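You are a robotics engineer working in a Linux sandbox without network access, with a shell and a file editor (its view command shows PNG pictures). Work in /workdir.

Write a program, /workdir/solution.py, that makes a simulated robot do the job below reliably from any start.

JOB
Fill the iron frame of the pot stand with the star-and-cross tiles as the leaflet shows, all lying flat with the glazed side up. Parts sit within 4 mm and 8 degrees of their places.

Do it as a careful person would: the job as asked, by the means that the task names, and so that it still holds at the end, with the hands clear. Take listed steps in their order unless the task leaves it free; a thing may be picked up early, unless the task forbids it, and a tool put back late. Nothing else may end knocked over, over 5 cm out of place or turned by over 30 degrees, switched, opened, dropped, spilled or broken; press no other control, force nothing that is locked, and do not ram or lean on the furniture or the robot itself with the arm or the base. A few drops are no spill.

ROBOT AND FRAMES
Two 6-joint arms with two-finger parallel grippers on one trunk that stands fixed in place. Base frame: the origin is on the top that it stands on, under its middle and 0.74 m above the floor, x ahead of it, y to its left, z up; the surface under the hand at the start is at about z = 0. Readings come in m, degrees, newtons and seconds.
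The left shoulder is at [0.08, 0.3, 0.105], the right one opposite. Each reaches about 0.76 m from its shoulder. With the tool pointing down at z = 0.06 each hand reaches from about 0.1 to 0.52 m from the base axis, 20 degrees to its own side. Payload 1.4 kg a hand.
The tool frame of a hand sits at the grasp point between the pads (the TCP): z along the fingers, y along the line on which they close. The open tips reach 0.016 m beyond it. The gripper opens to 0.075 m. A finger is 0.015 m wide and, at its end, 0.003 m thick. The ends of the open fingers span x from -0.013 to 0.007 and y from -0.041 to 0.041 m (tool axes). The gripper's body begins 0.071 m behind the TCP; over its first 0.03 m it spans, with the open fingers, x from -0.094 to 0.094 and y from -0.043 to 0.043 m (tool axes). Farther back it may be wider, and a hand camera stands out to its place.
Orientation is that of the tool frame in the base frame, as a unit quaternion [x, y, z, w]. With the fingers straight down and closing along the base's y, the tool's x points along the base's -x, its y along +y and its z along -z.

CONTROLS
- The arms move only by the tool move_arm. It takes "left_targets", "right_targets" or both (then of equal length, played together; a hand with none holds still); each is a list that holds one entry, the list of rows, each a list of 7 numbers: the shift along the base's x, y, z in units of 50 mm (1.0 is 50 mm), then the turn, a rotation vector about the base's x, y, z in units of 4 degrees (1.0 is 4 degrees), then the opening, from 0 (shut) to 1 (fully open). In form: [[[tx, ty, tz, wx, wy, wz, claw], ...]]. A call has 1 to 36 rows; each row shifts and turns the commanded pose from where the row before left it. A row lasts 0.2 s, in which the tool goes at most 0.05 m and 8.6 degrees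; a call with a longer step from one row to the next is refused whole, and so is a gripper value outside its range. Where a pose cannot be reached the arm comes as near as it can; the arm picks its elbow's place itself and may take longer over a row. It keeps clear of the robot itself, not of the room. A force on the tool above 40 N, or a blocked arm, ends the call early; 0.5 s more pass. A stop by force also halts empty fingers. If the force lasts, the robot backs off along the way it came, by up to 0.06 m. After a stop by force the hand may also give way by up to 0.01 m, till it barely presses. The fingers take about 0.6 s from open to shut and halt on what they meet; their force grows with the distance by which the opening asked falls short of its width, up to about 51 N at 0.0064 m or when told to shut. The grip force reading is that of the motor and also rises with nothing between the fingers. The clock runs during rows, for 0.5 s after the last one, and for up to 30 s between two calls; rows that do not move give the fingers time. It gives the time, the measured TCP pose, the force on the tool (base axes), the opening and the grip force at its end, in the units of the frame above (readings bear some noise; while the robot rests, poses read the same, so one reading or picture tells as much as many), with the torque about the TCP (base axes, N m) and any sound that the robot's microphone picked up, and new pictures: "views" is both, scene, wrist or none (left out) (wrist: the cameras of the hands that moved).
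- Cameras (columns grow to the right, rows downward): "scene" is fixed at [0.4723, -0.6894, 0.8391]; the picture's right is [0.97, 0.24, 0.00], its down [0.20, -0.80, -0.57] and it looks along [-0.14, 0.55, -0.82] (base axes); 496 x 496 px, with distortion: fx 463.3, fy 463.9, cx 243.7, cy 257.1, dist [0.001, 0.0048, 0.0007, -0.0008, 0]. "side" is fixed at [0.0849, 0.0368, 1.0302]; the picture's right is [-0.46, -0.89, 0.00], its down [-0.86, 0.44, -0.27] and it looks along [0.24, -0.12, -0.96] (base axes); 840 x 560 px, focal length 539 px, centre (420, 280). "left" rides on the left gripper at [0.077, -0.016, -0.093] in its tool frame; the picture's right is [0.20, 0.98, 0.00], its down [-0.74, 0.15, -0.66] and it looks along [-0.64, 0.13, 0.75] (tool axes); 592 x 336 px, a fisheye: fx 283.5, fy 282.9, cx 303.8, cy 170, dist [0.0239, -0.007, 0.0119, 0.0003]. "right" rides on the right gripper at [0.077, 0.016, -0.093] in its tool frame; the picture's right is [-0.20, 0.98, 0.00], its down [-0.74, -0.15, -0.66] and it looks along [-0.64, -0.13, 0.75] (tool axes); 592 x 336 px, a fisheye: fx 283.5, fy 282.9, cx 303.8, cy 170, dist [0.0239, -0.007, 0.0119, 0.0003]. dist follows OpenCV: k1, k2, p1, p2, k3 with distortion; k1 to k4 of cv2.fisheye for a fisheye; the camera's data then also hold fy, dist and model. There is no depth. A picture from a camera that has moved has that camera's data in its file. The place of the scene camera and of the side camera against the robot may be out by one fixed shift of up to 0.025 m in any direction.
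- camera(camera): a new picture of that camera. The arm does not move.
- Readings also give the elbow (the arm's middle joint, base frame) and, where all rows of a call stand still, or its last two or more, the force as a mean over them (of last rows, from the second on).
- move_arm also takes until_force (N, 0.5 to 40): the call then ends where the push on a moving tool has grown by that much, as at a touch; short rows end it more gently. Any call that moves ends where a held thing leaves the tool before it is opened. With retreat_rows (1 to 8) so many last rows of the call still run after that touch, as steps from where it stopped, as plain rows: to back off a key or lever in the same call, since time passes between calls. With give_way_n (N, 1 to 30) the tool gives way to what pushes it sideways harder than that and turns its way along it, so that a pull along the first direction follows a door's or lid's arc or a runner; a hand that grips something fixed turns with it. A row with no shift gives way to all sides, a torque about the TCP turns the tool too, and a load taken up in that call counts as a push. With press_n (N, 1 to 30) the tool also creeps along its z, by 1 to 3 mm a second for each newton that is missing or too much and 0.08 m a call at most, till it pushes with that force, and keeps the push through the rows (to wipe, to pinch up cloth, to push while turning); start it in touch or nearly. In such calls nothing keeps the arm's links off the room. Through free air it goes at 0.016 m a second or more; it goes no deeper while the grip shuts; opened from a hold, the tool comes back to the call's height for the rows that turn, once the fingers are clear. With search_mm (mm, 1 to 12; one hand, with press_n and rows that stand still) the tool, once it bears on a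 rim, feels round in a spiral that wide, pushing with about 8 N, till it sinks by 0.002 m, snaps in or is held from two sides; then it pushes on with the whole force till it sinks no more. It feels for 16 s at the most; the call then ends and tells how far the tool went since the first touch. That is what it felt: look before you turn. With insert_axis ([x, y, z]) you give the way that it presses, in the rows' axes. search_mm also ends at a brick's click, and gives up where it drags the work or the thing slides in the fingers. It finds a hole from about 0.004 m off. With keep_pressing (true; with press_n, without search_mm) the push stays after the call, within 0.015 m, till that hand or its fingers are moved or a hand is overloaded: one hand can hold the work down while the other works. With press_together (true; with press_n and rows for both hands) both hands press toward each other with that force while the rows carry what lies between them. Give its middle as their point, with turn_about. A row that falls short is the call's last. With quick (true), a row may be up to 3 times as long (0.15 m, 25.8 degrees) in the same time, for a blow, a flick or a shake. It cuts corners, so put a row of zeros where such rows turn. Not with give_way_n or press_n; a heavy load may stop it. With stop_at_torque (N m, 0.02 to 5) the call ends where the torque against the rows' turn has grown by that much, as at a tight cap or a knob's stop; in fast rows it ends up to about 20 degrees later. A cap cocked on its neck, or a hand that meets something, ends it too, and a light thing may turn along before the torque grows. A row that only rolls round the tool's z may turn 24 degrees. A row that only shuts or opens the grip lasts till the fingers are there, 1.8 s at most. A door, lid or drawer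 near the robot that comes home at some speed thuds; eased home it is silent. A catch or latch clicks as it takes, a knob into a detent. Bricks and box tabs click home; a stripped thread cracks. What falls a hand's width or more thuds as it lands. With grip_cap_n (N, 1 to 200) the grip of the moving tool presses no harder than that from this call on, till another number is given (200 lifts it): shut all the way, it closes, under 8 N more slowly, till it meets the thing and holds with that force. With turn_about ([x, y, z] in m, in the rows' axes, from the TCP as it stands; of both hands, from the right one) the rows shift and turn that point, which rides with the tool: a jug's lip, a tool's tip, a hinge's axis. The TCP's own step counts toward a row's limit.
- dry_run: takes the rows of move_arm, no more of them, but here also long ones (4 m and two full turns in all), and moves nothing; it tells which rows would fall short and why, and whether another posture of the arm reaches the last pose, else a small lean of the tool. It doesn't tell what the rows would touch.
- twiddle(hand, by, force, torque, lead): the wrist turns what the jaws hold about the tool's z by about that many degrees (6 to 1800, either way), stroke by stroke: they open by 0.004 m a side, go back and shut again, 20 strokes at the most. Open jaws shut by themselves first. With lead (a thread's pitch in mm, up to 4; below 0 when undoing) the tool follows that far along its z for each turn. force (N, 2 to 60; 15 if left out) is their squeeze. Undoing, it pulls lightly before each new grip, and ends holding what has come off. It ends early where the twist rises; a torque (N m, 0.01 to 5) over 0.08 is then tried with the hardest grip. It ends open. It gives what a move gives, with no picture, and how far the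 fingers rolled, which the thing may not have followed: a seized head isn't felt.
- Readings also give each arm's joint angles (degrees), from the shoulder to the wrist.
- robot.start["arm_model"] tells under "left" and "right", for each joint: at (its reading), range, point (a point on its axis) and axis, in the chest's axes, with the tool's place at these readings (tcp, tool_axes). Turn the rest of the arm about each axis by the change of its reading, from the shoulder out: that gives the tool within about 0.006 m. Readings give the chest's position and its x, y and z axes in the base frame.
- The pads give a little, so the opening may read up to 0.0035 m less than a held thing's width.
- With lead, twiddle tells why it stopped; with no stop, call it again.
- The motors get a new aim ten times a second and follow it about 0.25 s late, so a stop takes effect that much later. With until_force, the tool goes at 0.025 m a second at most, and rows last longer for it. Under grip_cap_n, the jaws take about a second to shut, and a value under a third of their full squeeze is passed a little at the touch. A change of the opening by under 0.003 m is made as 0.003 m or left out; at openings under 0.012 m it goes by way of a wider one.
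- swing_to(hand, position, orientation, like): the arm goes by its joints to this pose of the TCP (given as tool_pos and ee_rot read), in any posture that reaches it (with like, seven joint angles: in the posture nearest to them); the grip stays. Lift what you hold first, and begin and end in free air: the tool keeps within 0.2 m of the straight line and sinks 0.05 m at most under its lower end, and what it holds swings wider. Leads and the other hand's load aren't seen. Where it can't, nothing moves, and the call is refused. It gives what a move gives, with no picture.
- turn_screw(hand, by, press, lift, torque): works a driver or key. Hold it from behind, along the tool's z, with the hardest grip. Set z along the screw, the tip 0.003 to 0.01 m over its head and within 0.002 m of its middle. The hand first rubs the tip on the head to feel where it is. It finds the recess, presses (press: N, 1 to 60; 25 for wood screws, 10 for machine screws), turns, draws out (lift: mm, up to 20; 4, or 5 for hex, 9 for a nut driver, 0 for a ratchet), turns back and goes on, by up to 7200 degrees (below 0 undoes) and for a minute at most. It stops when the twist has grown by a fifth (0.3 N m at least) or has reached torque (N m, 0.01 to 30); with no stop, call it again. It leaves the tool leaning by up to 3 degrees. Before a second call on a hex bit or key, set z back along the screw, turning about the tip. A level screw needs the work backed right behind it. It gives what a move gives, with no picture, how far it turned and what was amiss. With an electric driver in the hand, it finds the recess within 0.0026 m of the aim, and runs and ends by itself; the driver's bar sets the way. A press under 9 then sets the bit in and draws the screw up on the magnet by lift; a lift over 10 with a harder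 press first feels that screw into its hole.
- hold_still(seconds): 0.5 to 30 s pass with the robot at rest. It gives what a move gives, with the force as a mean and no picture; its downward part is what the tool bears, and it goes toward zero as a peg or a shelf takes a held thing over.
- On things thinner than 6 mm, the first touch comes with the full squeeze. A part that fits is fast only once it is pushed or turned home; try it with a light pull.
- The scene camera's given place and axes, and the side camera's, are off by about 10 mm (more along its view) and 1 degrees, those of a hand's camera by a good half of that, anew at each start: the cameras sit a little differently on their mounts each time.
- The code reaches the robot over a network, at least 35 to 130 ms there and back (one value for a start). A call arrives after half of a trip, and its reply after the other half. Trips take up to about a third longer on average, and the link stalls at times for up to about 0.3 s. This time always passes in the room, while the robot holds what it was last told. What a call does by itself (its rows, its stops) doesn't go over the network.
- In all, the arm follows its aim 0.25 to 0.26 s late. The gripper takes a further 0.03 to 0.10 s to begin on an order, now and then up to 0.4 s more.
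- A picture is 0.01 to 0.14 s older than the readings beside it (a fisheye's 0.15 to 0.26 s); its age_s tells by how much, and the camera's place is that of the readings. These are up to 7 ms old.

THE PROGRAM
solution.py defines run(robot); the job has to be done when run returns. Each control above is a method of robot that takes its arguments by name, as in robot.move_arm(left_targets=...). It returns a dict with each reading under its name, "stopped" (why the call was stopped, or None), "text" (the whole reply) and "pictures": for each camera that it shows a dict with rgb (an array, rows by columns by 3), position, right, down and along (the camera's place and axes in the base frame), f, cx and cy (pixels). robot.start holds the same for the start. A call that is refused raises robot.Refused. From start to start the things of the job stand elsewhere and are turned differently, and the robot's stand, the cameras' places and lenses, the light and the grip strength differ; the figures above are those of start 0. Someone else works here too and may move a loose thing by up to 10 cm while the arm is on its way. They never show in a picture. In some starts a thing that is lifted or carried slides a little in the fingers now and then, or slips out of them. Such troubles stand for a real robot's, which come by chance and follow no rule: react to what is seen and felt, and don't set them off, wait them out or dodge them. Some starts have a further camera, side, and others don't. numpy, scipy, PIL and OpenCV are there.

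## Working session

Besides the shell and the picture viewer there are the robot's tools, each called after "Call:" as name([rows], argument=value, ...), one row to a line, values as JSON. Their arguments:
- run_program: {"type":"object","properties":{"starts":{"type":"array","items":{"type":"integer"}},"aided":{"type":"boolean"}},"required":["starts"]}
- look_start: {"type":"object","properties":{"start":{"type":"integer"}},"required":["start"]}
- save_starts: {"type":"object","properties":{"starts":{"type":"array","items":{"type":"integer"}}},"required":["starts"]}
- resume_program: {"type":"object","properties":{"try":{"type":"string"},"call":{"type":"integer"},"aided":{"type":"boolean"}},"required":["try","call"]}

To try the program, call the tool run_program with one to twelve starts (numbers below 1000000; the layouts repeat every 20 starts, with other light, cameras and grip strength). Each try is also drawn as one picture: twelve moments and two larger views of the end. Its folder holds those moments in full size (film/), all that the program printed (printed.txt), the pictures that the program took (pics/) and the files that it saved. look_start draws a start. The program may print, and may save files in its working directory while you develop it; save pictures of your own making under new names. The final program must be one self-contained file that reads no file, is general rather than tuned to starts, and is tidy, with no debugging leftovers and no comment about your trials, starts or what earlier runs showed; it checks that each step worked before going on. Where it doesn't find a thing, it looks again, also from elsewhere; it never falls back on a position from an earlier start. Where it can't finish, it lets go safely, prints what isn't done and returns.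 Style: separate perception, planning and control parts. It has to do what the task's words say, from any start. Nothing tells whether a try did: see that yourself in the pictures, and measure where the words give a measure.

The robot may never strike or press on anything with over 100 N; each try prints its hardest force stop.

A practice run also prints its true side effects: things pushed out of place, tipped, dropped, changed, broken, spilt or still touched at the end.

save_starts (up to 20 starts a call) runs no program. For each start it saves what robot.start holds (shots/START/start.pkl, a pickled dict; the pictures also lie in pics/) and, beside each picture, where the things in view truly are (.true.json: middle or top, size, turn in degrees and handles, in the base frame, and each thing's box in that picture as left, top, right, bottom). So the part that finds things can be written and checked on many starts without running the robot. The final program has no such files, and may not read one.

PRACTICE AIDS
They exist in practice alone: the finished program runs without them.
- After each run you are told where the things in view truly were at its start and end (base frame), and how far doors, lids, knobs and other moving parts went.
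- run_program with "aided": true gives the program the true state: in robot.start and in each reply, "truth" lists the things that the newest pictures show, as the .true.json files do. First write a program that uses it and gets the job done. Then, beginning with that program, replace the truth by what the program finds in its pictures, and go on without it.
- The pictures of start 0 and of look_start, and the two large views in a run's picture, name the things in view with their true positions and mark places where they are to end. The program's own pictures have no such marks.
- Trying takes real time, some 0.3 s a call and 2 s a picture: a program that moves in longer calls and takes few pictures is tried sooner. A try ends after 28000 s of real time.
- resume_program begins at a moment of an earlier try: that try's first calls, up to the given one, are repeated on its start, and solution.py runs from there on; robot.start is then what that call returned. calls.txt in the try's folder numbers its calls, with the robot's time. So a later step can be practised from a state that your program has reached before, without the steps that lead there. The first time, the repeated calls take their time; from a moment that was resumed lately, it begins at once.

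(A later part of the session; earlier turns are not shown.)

View /workdir/v/a.png

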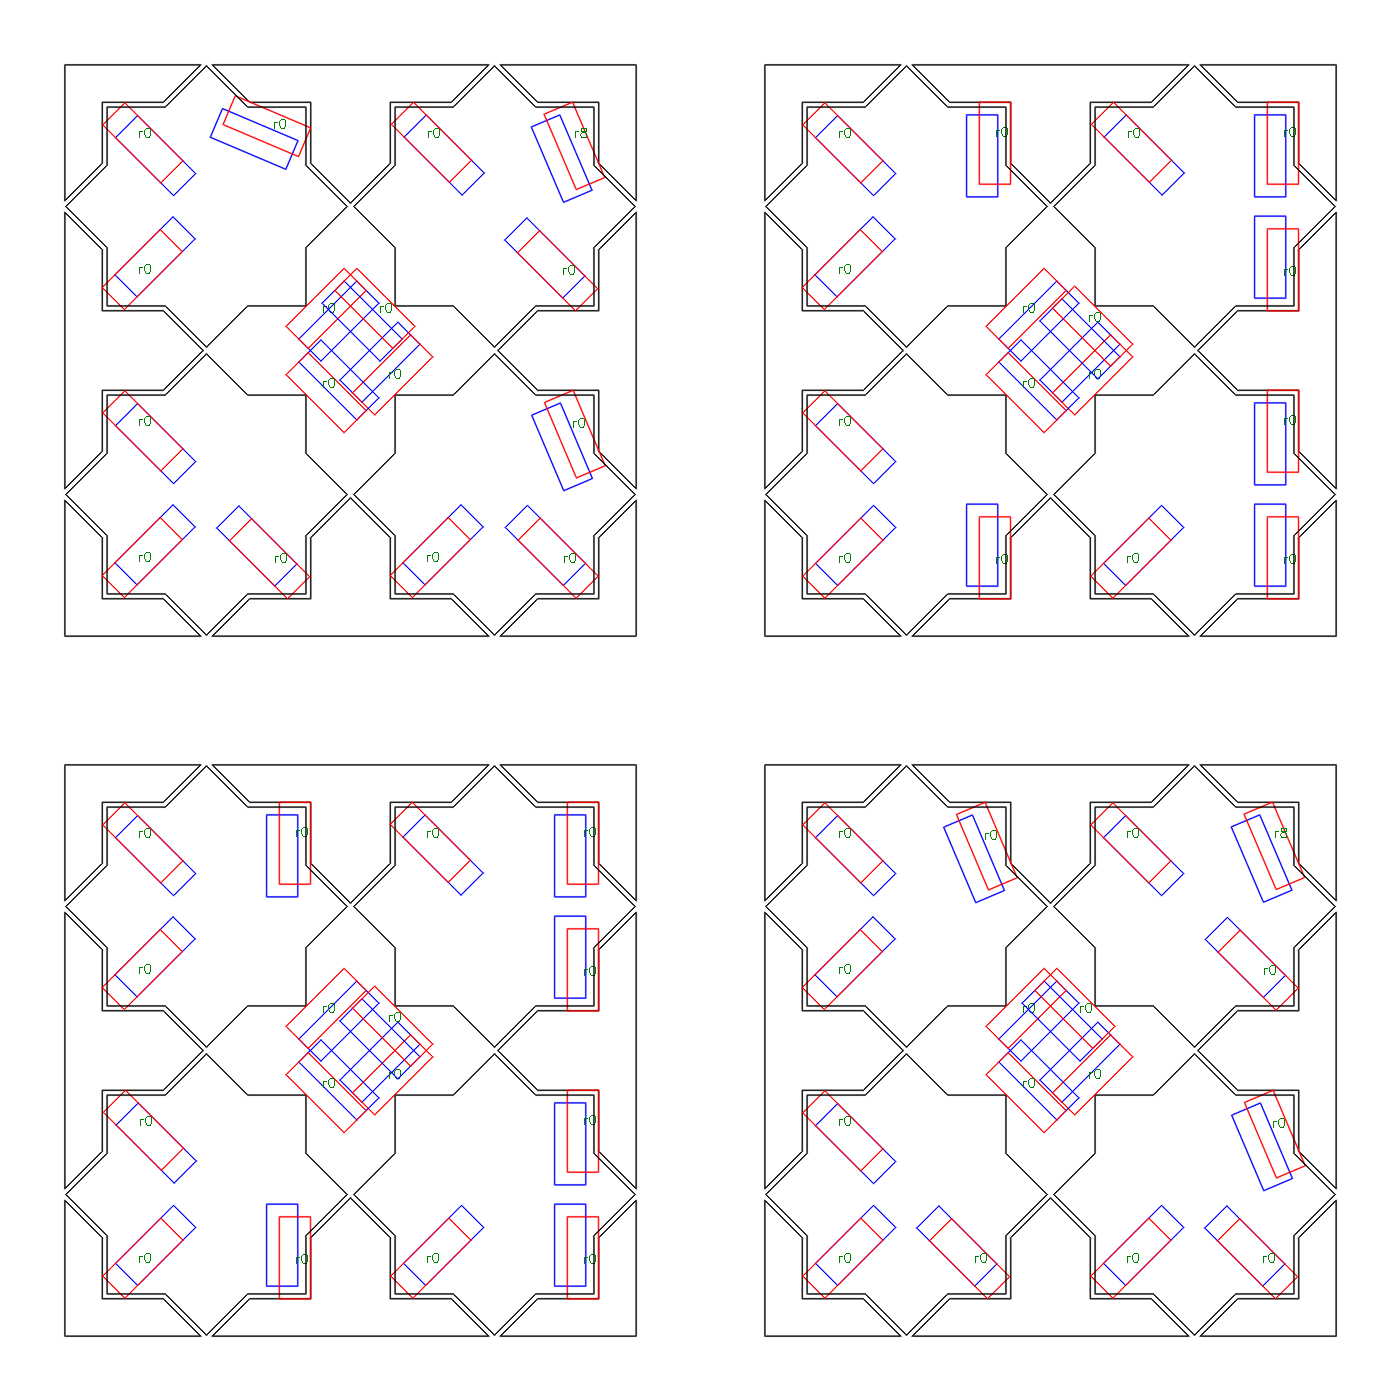

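```bash
cd /workdir && wc -l src/*.py && cat src/0_head.py && cat build.sh devwrap.py
```

```text
  205 src/0_head.py
  311 src/1_see.py
  482 src/2_scene.py
  354 src/3_plan.py
  166 src/4_hand.py
  501 src/5_job.py
 2019 total
"""Lays the star-and-cross tiles into the iron frame of the pot stand.

All lengths are in metres and all angles in radians; a pose is a 4 x 4 matrix.
A tile's pose lies on its glazed face, at the centre of its pattern. The frame's
pose lies on the table under its middle, x along the side that leads away from
the robot.
"""
import itertools
from contextlib import suppress

import cv2
import numpy as np
from numpy.linalg import inv, norm
from scipy.spatial.transform import Rotation

MM = 0.001
DEG = np.pi / 180


# =============================================================================
# Geometry
# =============================================================================

def pose(rotation=np.eye(3), position=(0, 0, 0)):
    T = np.eye(4)
    T[:3, :3] = rotation
    T[:3, 3] = position
    return T


def turn(axis, angle):
    """Rotation matrix (or an array of them) about coordinate axis 0, 1 or 2."""
    angle = np.asarray(angle, float)
    j, k = (axis + 1) % 3, (axis + 2) % 3
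    R = np.zeros(angle.shape + (3, 3))
    R[..., axis, axis] = 1
    R[..., j, j] = R[..., k, k] = np.cos(angle)
    R[..., k, j] = np.sin(angle)
    R[..., j, k] = -np.sin(angle)
    return R


def level(x=0.0, y=0.0, z=0.0, yaw=0.0):
    return pose(turn(2, yaw), (x, y, z))


def downward(x, y, z, yaw=0.0, lean=0.0):
    """A tool pose with the fingers down, leaning forward about their closing line."""
    return pose(turn(2, yaw) @ turn(1, np.pi - lean), (x, y, z))


def raised(T, height):
    return level(z=height) @ T


def yaw_of(T):
    return np.arctan2(T[1, 0] - T[0, 1], T[0, 0] + T[1, 1])


def tilt_of(T):
    return np.arccos(np.clip(T[2, 2], -1, 1))


def levelled(T, z):
    return level(T[0, 3], T[1, 3], z, yaw_of(T))


def wrap(angle, period=2 * np.pi):
    return (angle + period / 2) % period - period / 2


def twist(v):
    return pose(Rotation.from_rotvec(v[3:]).as_matrix(), v[:3])


def untwist(T):
    return np.r_[T[:3, 3], Rotation.from_matrix(T[:3, :3]).as_rotvec()]


def difference(A, B):
    """Shift and rotation vector, in base axes, that take pose A to pose B."""
    spin = Rotation.from_matrix(B[:3, :3] @ A[:3, :3].T).as_rotvec()
    return np.r_[B[:3, 3] - A[:3, 3], spin]


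def moved(T, d):
    """The inverse of difference()."""
    return pose(Rotation.from_rotvec(d[3:]).as_matrix() @ T[:3, :3], T[:3, 3] + d[:3])


def apply(T, points):
    return points @ T[:3, :3].T + T[:3, 3]


def at_height(xy, z=0.0):
    return np.concatenate([xy, np.full(xy.shape[:-1] + (1,), z)], -1)


def grid(xs, ys):
    return np.stack(np.meshgrid(xs, ys), -1)


def spread(x, y, z, roll, pitch, yaw):
    """Standard deviations of a pose, given in millimetres and degrees."""
    return np.array([x * MM, y * MM, z * MM, roll * DEG, pitch * DEG, yaw * DEG])


def jacobian(f, n, step=1e-5):
    """Value and forward-difference Jacobian of f at the zero vector of length n."""
    value = f(np.zeros(n))
    return value, np.stack([(f(e * step) - value) / step for e in np.eye(n)], -1)


def depth_in(polygon, points):
    """Distance of points from a polygon's border: positive inside, negative outside."""
    nearest = np.full(points.shape[:-1], np.inf)
    inside = np.zeros(points.shape[:-1], bool)
    for a, b in zip(polygon, np.roll(polygon, -1, 0)):
        e = b - a
        dx, dy = points[..., 0] - a[0], points[..., 1] - a[1]
        t = np.clip((dx * e[0] + dy * e[1]) / (e @ e), 0, 1)
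        nearest = np.minimum(nearest, np.hypot(dx - t * e[0], dy - t * e[1]))
        inside ^= ((dy >= 0) != (dy >= e[1])) & ((dx * e[1] - dy * e[0]) * e[1] < 0)
    return np.where(inside, nearest, -nearest)


def along_border(polygon, per_side):
    ends = zip(polygon, np.roll(polygon, -1, 0))
    return np.concatenate([np.linspace(a, b, per_side, endpoint=False) for a, b in ends])


# =============================================================================
# The kit and the leaflet
# =============================================================================

PITCH = 72 * MM             # period of the star-and-cross pattern
JOINT = 0.6 * MM            # each tile is this much smaller all round than its cell
BEVEL = 0.25 * MM           # and its glazed face smaller again by this
THICKNESS = 16 * MM
TRAY_FLOOR = 6 * MM
FRAME_OUTER, FRAME_INNER = 84.1 * MM, 72.5 * MM
FRAME_RIM, FRAME_FLOOR = 18 * MM, 7 * MM
FRAME_FOOT = 2.2 * MM       # the height at which the wall's lower edge shows
LAID_TOP = FRAME_FLOOR + THICKNESS

# Shape, then the colours of the ground, the petals and the petals' eyes.
TEAL = ((45, 125, 130), (12, 58, 72), (150, 195, 200))
SORTS = {
    'yellow corner': ('corner', ((200, 155, 60), (115, 62, 28), (230, 220, 195))),
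    'teal edge': ('edge', TEAL),
    'blue star': ('star', ((25, 28, 95), (225, 225, 222), (185, 150, 70))),
    'cream star': ('star', ((225, 220, 212), (110, 45, 30), (25, 25, 100))),
    'teal cross': ('cross', TEAL),
}
SYMMETRY = {'corner': 1, 'edge': 1, 'star': 8, 'cross': 4}


def places(x, y, yaw, quarters):
    return [level(yaw=k * np.pi / 2) @ level(x, y, LAID_TOP, yaw) for k in quarters]


# The leaflet's steps in their order, each with its places in the frame.
LEAFLET = {
    'yellow corner': places(-PITCH, -PITCH, 0, range(4)),
    'teal edge': places(0, -PITCH, 0, range(4)),
    'blue star': places(PITCH / 2, -PITCH / 2, 0, (0, 2)),
    'cream star': places(PITCH / 2, PITCH / 2, 0, (0, 2)),
    'teal cross': places(0, 0, 0, (0,)),
}


def outline_of(shape):
    """An edge tile is the +y half of a cross, a corner tile its +x +y quarter."""
    tip = PITCH / 2
    a = tip / np.sqrt(2)
    b = tip - a
    quarter = np.array([[tip, 0], [a, b], [a, a] if shape == 'star' else [b, b], [b, a]])
    whole = np.concatenate([quarter @ turn(2, k * np.pi / 2)[:2, :2].T for k in range(4)])
    cell = {'edge': whole[:9], 'corner': np.r_[whole[:5], [[0, 0]]]}.get(shape, whole)
    side = np.roll(cell, -1, 0) - cell
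    after = side[:, ::-1] * (-1, 1) / norm(side, axis=1)[:, None]
    before = np.roll(after, 1, 0)
    return cell + JOINT * (after + before) / (1 + (after * before).sum(1))[:, None]


def painting_of(shape, points):
    """How deep points lie within the petals and within the petals' eyes."""
    radius = norm(points, axis=-1) / MM
    bearing = np.arctan2(points[..., 1], points[..., 0])
    sector = np.pi / (4 if shape == 'star' else 2)

    def petals(start, end, half_width, phase=0.0):
        angle = wrap(bearing + phase, sector)
        share = (radius * np.cos(angle) - start) / (end - start)
        depth = half_width * np.sin(np.pi * share) - np.abs(radius * np.sin(angle))
        return np.where((share > 0) & (share < 1), depth, -1)

    if shape == 'star':
        outer = np.maximum(petals(7.05, 31.7, 4.5), petals(17.1, 23.1, 1.2, sector / 2))
        inner = petals(12.1, 26.1, 2)
    else:
        outer, inner = petals(7, 32, 6), petals(12.5, 26.5, 2)
    return np.maximum(5.6 - radius, outer) * MM, np.maximum(2.9 - radius, inner) * MM


#!/bin/bash
cd /workdir; cat src/[0-9]*.py > solution.py; [ "$1" = final ] || cat devwrap.py >> solution.py; python -c "import ast;ast.parse(open('solution.py').read())"; wc -l solution.py


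# ---- development logging ----
import pickle, time, traceback, sys
_run = run
MOST_SETBACKS = 12
class _Robot:
    def __init__(s, r): s.r = r; s.start = r.start; s.Refused = r.Refused; s.log = []; s.t = 0; s.npic = 0
    def swing_to(s, **kw): return s.move_arm('swing_to', **kw)
    def move_arm(s, name='move_arm', **kw):
        if len(s.log) > 1300: raise RuntimeError('too many calls')
        rep = getattr(s.r, name)(**kw); s.t = rep['time']; _STATE['truth'] = rep.get('truth') or _STATE.get('truth')
        keep = dict(rep); keep['pictures'] = {k: dict(p, rgb=cv2.imencode('.png', p['rgb'])[1]) for k, p in rep.get('pictures', {}).items()}
        s.log.append((kw, keep)); return rep
_STATE = {'events': []}
def _note(*a):
    r = _STATE['robot']; _STATE['events'].append((len(r.log), r.t) + a)
def _wrap(cls, name, after=None):
    f = getattr(cls, name)
    def g(self, *a, **k):
        if after is None:
            _note('call', name, ' '.join(str(getattr(x, 'side', '')) + (' %s %s lean%.0f cost%.1f' % (x.hand.side, x.tile.sort, np.degrees(np.arccos(-x.grip.tool[2, 2])), x.cost) if isinstance(x, Move) else ' %s %s %s' % (x.hand.side, x.tile.sort, np.sign(x.tile.place[:2, 3].round(3))) if isinstance(x, Shove) else getattr(x, 'sort', '') if isinstance(x, Tile) else '') for x in a))
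        out = f(self, *a, **k)
        if after: after(self, out, *a)
        return out
    setattr(cls, name, g)
def _obs(sc, seen, hand, *a):
    _note('obs', dict(side=hand.side, tool=hand.tool, mount=hand.mount, error=hand.error.copy(), frame=sc.frame, load=hand.load if hand.held else None,
        held=hand.held.sort if hand.held else None, lag=hand.lag.copy(), room=_STATE.get('room'), caller=sys._getframe(2).f_code.co_name,
        tiles=[(t.sort, sc.pose_of(t), t.place, t.flat, t in seen) for t in sc.tiles],
        seen=[(t if t == 'frame' else t.sort, s.T, s.quality, s.seen, t is hand.held) for t, s in seen.items()]))
def _settle(h, ok, T, tol, *a): _note('settle', ok, h.miss(T)[0])
for _n in ('survey', 'search', 'pick', 'lay', 'set_down', 'let_go', 'plan_relay', 'park', 'tamp', 'withdraw', 'inspect', 'correct', 'regroup', 'shove', 'look_over'):
    if hasattr(Job, _n): _wrap(Job, _n)
_wrap(Scene, 'observe', _obs); _wrap(Scene, 'discover', _obs); _wrap(Hand, 'settle', _settle)
_entry = entry_pose
def entry_pose(*a):
    out = _entry(*a); _STATE['room'] = out[1]; return out
_print = print
def print(*a, **k):
    _print(len(_STATE['robot'].log), *a, **k); _note('call', 'PRINT', *a)
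def run(robot):
    r = _STATE['robot'] = _Robot(robot)
    try: _run(r)
    except Exception: traceback.print_exc(file=sys.stdout)
    finally:
        pickle.dump((robot.start, r.log, _STATE['events']), open('log.pkl', 'wb')); print('calls', len(r.log), 'time', r.t)
```

```bash
cd /workdir && cat src/1_see.py
```

```text
# =============================================================================
# Perception: single pictures
# =============================================================================

TEXEL = 0.5 * MM
BACKDROP = (125, 140, 148)

# The hand cameras' nominal mounts, in the tool frame.
MOUNTS = {
    'right': twist(np.r_[0.077, 0.016, -0.093, np.radians([-29.55, -36.25, 96.82])]),
    'left': twist(np.r_[0.077, -0.016, -0.093, np.radians([-34.36, -27.98, 74.72])]),
}
# The two fingers' silhouettes as a hand camera sees them: the finger's side,
# and its corners in mm (tool x, distance from the gripping face, tool z).
FINGER_BORDERS = (
    (1, ((-52.74, 1.78, -45), (-9.11, -0.16, 13.82), (5.8, 0.03, 16.31), (6.7, 2.58, 16.42),
         (8.4, 6.71, -13.24), (8.44, 19.32, -43.7)), (24, 4, 2, 12, 24)),
    (-1, ((5.34, 24.47, -56), (6.83, 22.62, -47.56), (6.96, 7.15, -11.06), (6.7, 2.58, 16.42),
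          (5.8, 0.03, 16.31), (-6.27, -0.25, 15.14), (-58.33, 2.54, -45)), (8, 24, 12, 2, 6, 24)),
)
# Sections through a finger in mm: tool z, least x, greatest x, thickness.
FINGER_SECTIONS = ((16.5, -6.5, 6.7, 2.6), (-12, -31, 8, 7), (-52, -62, 9, 27), (-70, -62, 12, 28))
PALM_ROW = 285              # the gripper's body fills the picture below this row


def blur(image, sigma):
    return cv2.GaussianBlur(image, (0, 0), sigma) if sigma > 0.05 else image


def sample(image, pixels):
    return cv2.remap(image, np.ascontiguousarray(pixels, np.float32), None, cv2.INTER_LINEAR)


class View:
    """A hand camera's fisheye picture, the camera's pose and a mask of what is not hidden."""

    def __init__(self, picture, camera):
        self.rgb = picture['rgb'].astype(np.float32)
        self.grey = self.rgb.mean(2)
        self.warmth = self.rgb[..., 0] - self.rgb[..., 2]
        self.focal = np.array([picture['f'], picture.get('fy', picture['f'])])
        self.centre = np.array([picture['cx'], picture['cy']])
        self.lens = np.r_[np.asarray(picture['dist'], float)[::-1], 1]
        self.camera = camera
        self.clear = np.zeros(self.grey.shape, np.float32)
        self.clear[3:PALM_ROW, 3:-3] = 1

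    def pixels(self, T, points):
        """Where the points of a thing at pose T show in the picture."""
        P = apply(inv(self.camera) @ T, points)
        radius = np.hypot(P[..., 0], P[..., 1]) + 1e-12
        angle = np.minimum(np.arctan2(radius, P[..., 2]), 1.5)
        scale = angle * np.polyval(self.lens, angle * angle) / radius
        return P[..., :2] * scale[..., None] * self.focal + self.centre

    def share_seen(self, T, points):
        return sample(self.clear, self.pixels(T, points)[None]).mean()

    def hide(self, T, convex_parts, margin=3):
        cover = np.zeros(self.clear.shape, np.uint8)
        for part in convex_parts:
            corners = self.pixels(T, part).round().astype(np.int32)
            cv2.fillConvexPoly(cover, cv2.convexHull(corners), 1)
        self.clear[cv2.dilate(cover, np.ones((2 * margin + 1,) * 2, np.uint8)) > 0] = 0

    def hide_fingers(self, tool, opening):
        parts = []
        for side in (1, -1):
            rings = [np.array([[x * MM, side * (y * MM + opening / 2), z * MM]
                               for x in (back, front) for y in (0, thick)])
                     for z, back, front, thick in FINGER_SECTIONS]
            parts += [np.r_[a, b] for a, b in zip(rings, rings[1:])]
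        self.hide(tool, parts)


def edge_normals(view, T, points, ahead):
    """Pixels of points on an edge, and the edge's normals there (to the left of `ahead`)."""
    at = view.pixels(T, points)
    tangent = view.pixels(T, ahead) - at
    return at, tangent[:, ::-1] * (1, -1) / (norm(tangent, axis=1)[:, None] + 1e-12)


def fit_edges(view, T, start, sigma, points, hits, normals, scale):
    """Moves pose T so that the points show on the edges found. Also gives information and misses."""
    prior = np.diag(sigma ** -2.0)
    for sweep in range(1, 6):
        miss, J = jacobian(lambda d: ((view.pixels(T @ twist(d), points) - hits) * normals).sum(1), 6)
        width = max(0.3, scale / sweep)
        weighted = J.T / (1 + (miss / width) ** 2) ** 2 / (2 * width) ** 2
        pull = weighted @ miss + prior @ untwist(inv(start) @ T)
        T = T @ twist(-np.linalg.solve(weighted @ J + prior, pull))
    return T, weighted @ J, miss


def fit_dark_border(view, image, T, sigma, points, ahead, reaches, darkest_first=False):
    """Fits the pose of a black thing to the edges between it and its brighter ground.

    Returns the pose, its information, and which points match an edge, miss one, and are in sight.
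    """
    start = T
    for reach in reaches:
        at, normals = edge_normals(view, T, points, ahead)
        steps = np.arange(-reach - 2, reach + 2.01, 0.5)
        line = at[:, None] + steps[:, None] * normals[:, None]
        along = normals[:, None, ::-1] * (-1, 1)
        profile = sum(sample(image, line + k * along) for k in (-1, 0, 1)) / 3
        profile = cv2.GaussianBlur(profile, (7, 1), 1.0)
        rise = profile[:, 2:] - profile[:, :-2]
        row = np.arange(len(at))
        peak = (rise / (profile[:, :-2] + 25) if darkest_first else rise)[:, 3:-3].argmax(1) + 3
        for _ in range(3):
            climb = np.stack([rise[row, peak + k] for k in (-1, 0, 1)]).argmax(0) - 1
            peak = np.clip(peak + climb, 2, rise.shape[1] - 3)
        a, b, c = (rise[row, peak + k] for k in (-1, 0, 1))
        offset = steps[peak + 1] + np.clip((c - a) / np.maximum(2 * (2 * b - a - c), 1e-6), -1, 1) / 2
        hits = at + offset[:, None] * normals
        in_sight = sample(view.clear, hits[None])[0] > 0.99
        good = in_sight & (b > 6)
        if darkest_first:
            good &= profile[row, np.maximum(peak - 4, 0)] < 75
        if good.sum() < 15:
            return start, np.zeros((6, 6)), np.zeros_like(good), good, in_sight
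        T, information, miss = fit_edges(view, T, start, sigma, points[good], hits[good], normals[good], reach / 2)
    matched = good.copy()
    matched[good] = np.abs(miss) < 0.8
    return T, information, matched, good & ~matched, in_sight


def fit_mount(picture, side, opening):
    """The camera's true pose in the tool frame, from the open fingers' silhouettes."""
    hand = 1 if side == 'right' else -1
    points, ahead = [], []
    for finger, corners, counts in FINGER_BORDERS:
        corners = (np.array(corners) * MM + (0, opening / 2, 0)) * (1, finger * hand, 1)
        for a, b, count in zip(corners, corners[1:], counts):
            share = (0.08 + 0.84 * (np.arange(count) + 0.5) / count)[:, None]
            points.append(a + share * (b - a))
            ahead.append(points[-1] + 0.01 * hand * (b - a))
    points, ahead, view = np.concatenate(points), np.concatenate(ahead), View(picture, np.eye(4))
    fits = [fit_dark_border(view, view.grey, inv(level(*guess) @ MOUNTS[side]),
                            spread(6, 6, 6, 0.6, 0.6, 0.6), points, ahead, (24, 16, 10, 6, 4, 2, 2), darkest_first=True)
            for guess in np.r_[np.zeros((1, 3)), np.eye(3), -np.eye(3)] * 8 * MM]
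    T, _, matched, _, _ = max(fits, key=lambda fit: fit[2].sum())
    return inv(T), matched.mean()


class Shape:
    """A tile's face as shares of ground, petal, eye and surroundings on a fine grid."""

    def __init__(self, name):
        self.name = name
        self.outline = outline_of(name)
        low = np.floor(self.outline.min(0) / TEXEL) - 8
        high = np.ceil(self.outline.max(0) / TEXEL) + 8
        axes = [np.arange(a, b + 1) * TEXEL for a, b in zip(low, high)]
        fine = grid(*[(axis[:, None] + (np.arange(4) - 1.5) * TEXEL / 4).ravel() for axis in axes])
        tile, petal, eye = (np.clip(depth / (TEXEL / 4) + 0.5, 0, 1)
                            for depth in (depth_in(self.outline, fine) - BEVEL, *painting_of(name, fine)))
        layers = np.stack([tile * (1 - petal), tile * (petal - eye), tile * eye, 1 - tile], -1)
        self.layers = cv2.resize(layers.astype(np.float32), (len(axes[0]), len(axes[1])),
                                 interpolation=cv2.INTER_AREA)
        self.points = at_height(grid(*axes))
        self.depth = depth_in(self.outline, self.points[..., :2])
        self.inward = np.stack(np.gradient(self.depth, TEXEL)[::-1], -1)
        self.face = self.points[::4, ::4][self.depth[::4, ::4] > 0]
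        self.border = at_height(along_border(self.outline, 3))
        self.middle = self.face.mean(0)
        self.radius = norm(self.outline - self.middle[:2], axis=1).max()
        hub = np.full(2, JOINT * 2)
        wedges = [np.array([hub, a, b]) for a, b in zip(self.outline, np.roll(self.outline, -1, 0))]
        self.solid = [np.r_[at_height(w), at_height(w, -THICKNESS)] for w in wedges]


SHAPES = {name: Shape(name) for name in SYMMETRY}


def shape_of(sort):
    return SHAPES[SORTS[sort][0]]


class Sighting:
    """A thing's pose as fitted to one picture, and how well the picture fixes it."""

    def __init__(self, T, information, quality, seen, colours=None):
        self.T, self.information = T, information
        self.quality, self.seen, self.colours = quality, seen, colours


def fit_tile(view, shape, start, sigma, levels=(1.8 * MM, 0.9 * MM, 0)):
    """Aligns a tile's painted face with the picture, from coarse to fine.

    The colours are estimated along with the pose, so light and glare do not matter.
    """
    T, prior = start, np.diag(sigma ** -2.0)
    ring = ((shape.depth < -0.6 * MM) & (shape.depth > -2.5 * MM)).astype(np.float32)[..., None]
    ring_weight = blur(ring, 3)[..., None] + 1e-6
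    # The glaze runs down the tile's sides, which blurs the borders that face the camera.
    eye = (inv(T) @ view.camera)[:3, 3]
    facing = (shape.inward * (shape.points - eye)[..., :2]).sum(-1) > 0.3 * eye[2]
    telling = shape.depth > np.where(facing, 0.3 * MM, -0.6 * MM)
    ridge = np.diag(np.tile([1e-3, 0.3, 0.3, 1, 1, 1], 3))
    for smoothing in np.array(levels) / TEXEL:
        corner = view.pixels(T, shape.middle + np.r_[np.zeros((1, 3)), np.eye(3)[:2] * TEXEL])
        stretch = corner[1:] - corner[0]
        haze = 0.64 * inv(stretch @ stretch.T + 1e-3 * np.eye(2)) + (smoothing ** 2 + 0.02) * np.eye(2)
        width = np.sqrt(haze.trace() / 2)
        taps = np.arange(-min(int(4 * width) + 1, 20), min(int(4 * width) + 1, 20) + 1)
        offsets = grid(taps, taps)
        kernel = np.exp(-0.5 * ((offsets @ inv(haze)) * offsets).sum(-1))
        layers = cv2.filter2D(shape.layers, -1, kernel / kernel.sum(), borderType=cv2.BORDER_REPLICATE)
        slope_y, slope_x = np.gradient(layers, TEXEL, axis=(0, 1))
        stride = max(1, int(width + 0.5))
        wanted = np.zeros(shape.depth.shape, bool)
        wanted[::stride, ::stride] = (telling if smoothing == 0 else shape.depth > -0.6 * MM)[::stride, ::stride]
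        for _ in range(5):
            pixels = view.pixels(T, shape.points)
            raw = sample(view.rgb, pixels)
            used = wanted & (blur(sample(view.clear, pixels), smoothing) > 0.9)
            if used.sum() < 0.1 * wanted.sum() + 20:
                return None
            shown = blur(raw, smoothing)[used]
            around = (blur(raw * ring, 3) / ring_weight)[used]
            points, share = shape.points[used], layers[used]
            d = (points - shape.middle)[:, :2] / (30 * MM)
            smooth = np.c_[np.ones(len(d)), d, d ** 2, d.prod(1)]
            design = (share[:, :3, None] * smooth[:, None]).reshape(len(d), -1)
            target = shown - share[:, 3:] * around
            weight = trust = 1 / (1 + 6 * share[:, 3])
            for _ in range(2):
                solver = inv((design.T * weight) @ design + ridge) @ (design.T * weight)
                paint = solver @ target
                miss = target - design @ paint
                error = (miss ** 2).mean(1)
                noise = np.median(error) + 1
                weight = trust / (1 + error / (6 * noise))
            paint = paint.reshape(3, 6, 3)
            colours = np.concatenate([np.einsum('nb,lbc->nlc', smooth, paint), around[:, None]], 1)
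            gx, gy = (np.einsum('nl,nlc->nc', slope[used], colours) for slope in (slope_x, slope_y))
            ray = points - (inv(T) @ view.camera)[:3, 3]
            gradient = np.stack([gx, gy, -(gx * ray[:, :1] + gy * ray[:, 1:2]) / ray[:, 2:]], -1)
            J = -np.concatenate([gradient, np.cross(points[:, None], gradient)], -1).reshape(len(d), -1)
            J = (J - design @ (solver @ J)).reshape(-1, 6)
            weighted = J.T * np.repeat(weight, 3) / (36 * noise * (width / stride) ** 2)
            pull = weighted @ miss.ravel() - prior @ untwist(inv(start) @ T)
            step = np.linalg.solve(weighted @ J + prior, pull)
            T = T @ twist(step)
            if np.all(np.abs(step) < spread(0.05, 0.05, 0.05, 0.1, 0.1, 0.1)):
                break
    plain = shown - smooth @ np.linalg.lstsq(smooth, shown, rcond=None)[0]
    quality = 1 - (error @ trust) / ((plain ** 2).mean(1) @ trust + 1e-6)
    mean_colours = np.einsum('nl,nlc->lc', share, colours) / (share.sum(0)[:, None] + 1e-6)
    return Sighting(T, weighted @ J, quality, used.sum() / wanted.sum(), mean_colours)


def features(image):
    """Edge directions regardless of contrast, and hues, each as a vector of at most unit length."""
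    gx, gy = (cv2.Sobel(image, cv2.CV_32F, k, 1 - k) / 8 for k in (1, 0))
    xx, yy, xy = (gx * gx).mean(-1), (gy * gy).mean(-1), (gx * gy).mean(-1)
    edges = np.stack([xx - yy, 2 * xy], -1) / (xx + yy + 25)[..., None]
    red, green, blue = np.moveaxis(image, -1, 0)
    hue = np.stack([red - green, (red + green) / 2 - blue], -1) / (image.mean(-1) + 30)[..., None]
    return edges, hue / np.sqrt((hue ** 2).sum(-1) + 0.16)[..., None]


class Plan:
    """A picture redrawn as seen from straight above a plane, for finding tiles in it."""

    def __init__(self, view, plane, half_size, cell):
        self.plane, self.cell = plane, cell
        self.axis = np.arange(-round(half_size / cell), round(half_size / cell) + 1) * cell
        pixels = view.pixels(plane, at_height(grid(self.axis, self.axis)))
        self.clear = sample(view.clear, pixels)
        self.fields = [f * self.clear[..., None] for f in features(blur(sample(view.rgb, pixels), 0.7))]

    def scores(self, sort, yaw, least_seen):
        """How well the edges and the hues agree, with the tile's middle at each cell."""
        shape = shape_of(sort)
        reach = int((shape.radius + 3 * MM) / self.cell)
        steps = np.arange(-reach, reach + 1) * self.cell
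        at = (grid(steps, steps) @ turn(2, yaw)[:2, :2] + (shape.middle - shape.points[0, 0])[:2]) / TEXEL
        tile = sample(blur(shape.layers[..., :3], 0.8 * self.cell / TEXEL), at)
        cover = tile.sum(-1, keepdims=True)
        image = tile @ np.float32(SORTS[sort][1]) + (1 - cover) * np.float32(BACKDROP)
        edges, hue = features(image)
        result = []
        for field, template in zip(self.fields, (edges, hue * cover)):
            energy = (template ** 2).sum(-1)
            match = sum(cv2.filter2D(field[..., k], -1, template[..., k], borderType=cv2.BORDER_CONSTANT)
                        for k in range(2))
            seen = cv2.filter2D(self.clear, -1, energy, borderType=cv2.BORDER_CONSTANT)
            result.append(match / np.maximum(seen, least_seen * energy.sum()))
        return result

    def peaks(self, sort, yaws, count, least_seen=0.7, radius=np.inf, hue_weight=0.3):
        """The best few (score, pose) for a sort of tile."""
        maps = []
        for yaw in yaws:
            edges, hue = self.scores(sort, yaw, least_seen)
            maps.append(edges + hue_weight * np.minimum(hue, 1))
        cells = grid(self.axis, self.axis)
        best = np.where(norm(cells, axis=-1) < radius, np.max(maps, 0), -1)
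        found = []
        for _ in range(count):
            index = np.unravel_index(best.argmax(), best.shape)
            yaw = yaws[np.argmax([m[index] for m in maps])]
            T = self.plane @ level(*cells[index], 0, yaw) @ level(*-shape_of(sort).middle)
            found.append((best[index], T))
            best[norm(cells - cells[index], axis=-1) < 15 * MM] = -1
        return found
```

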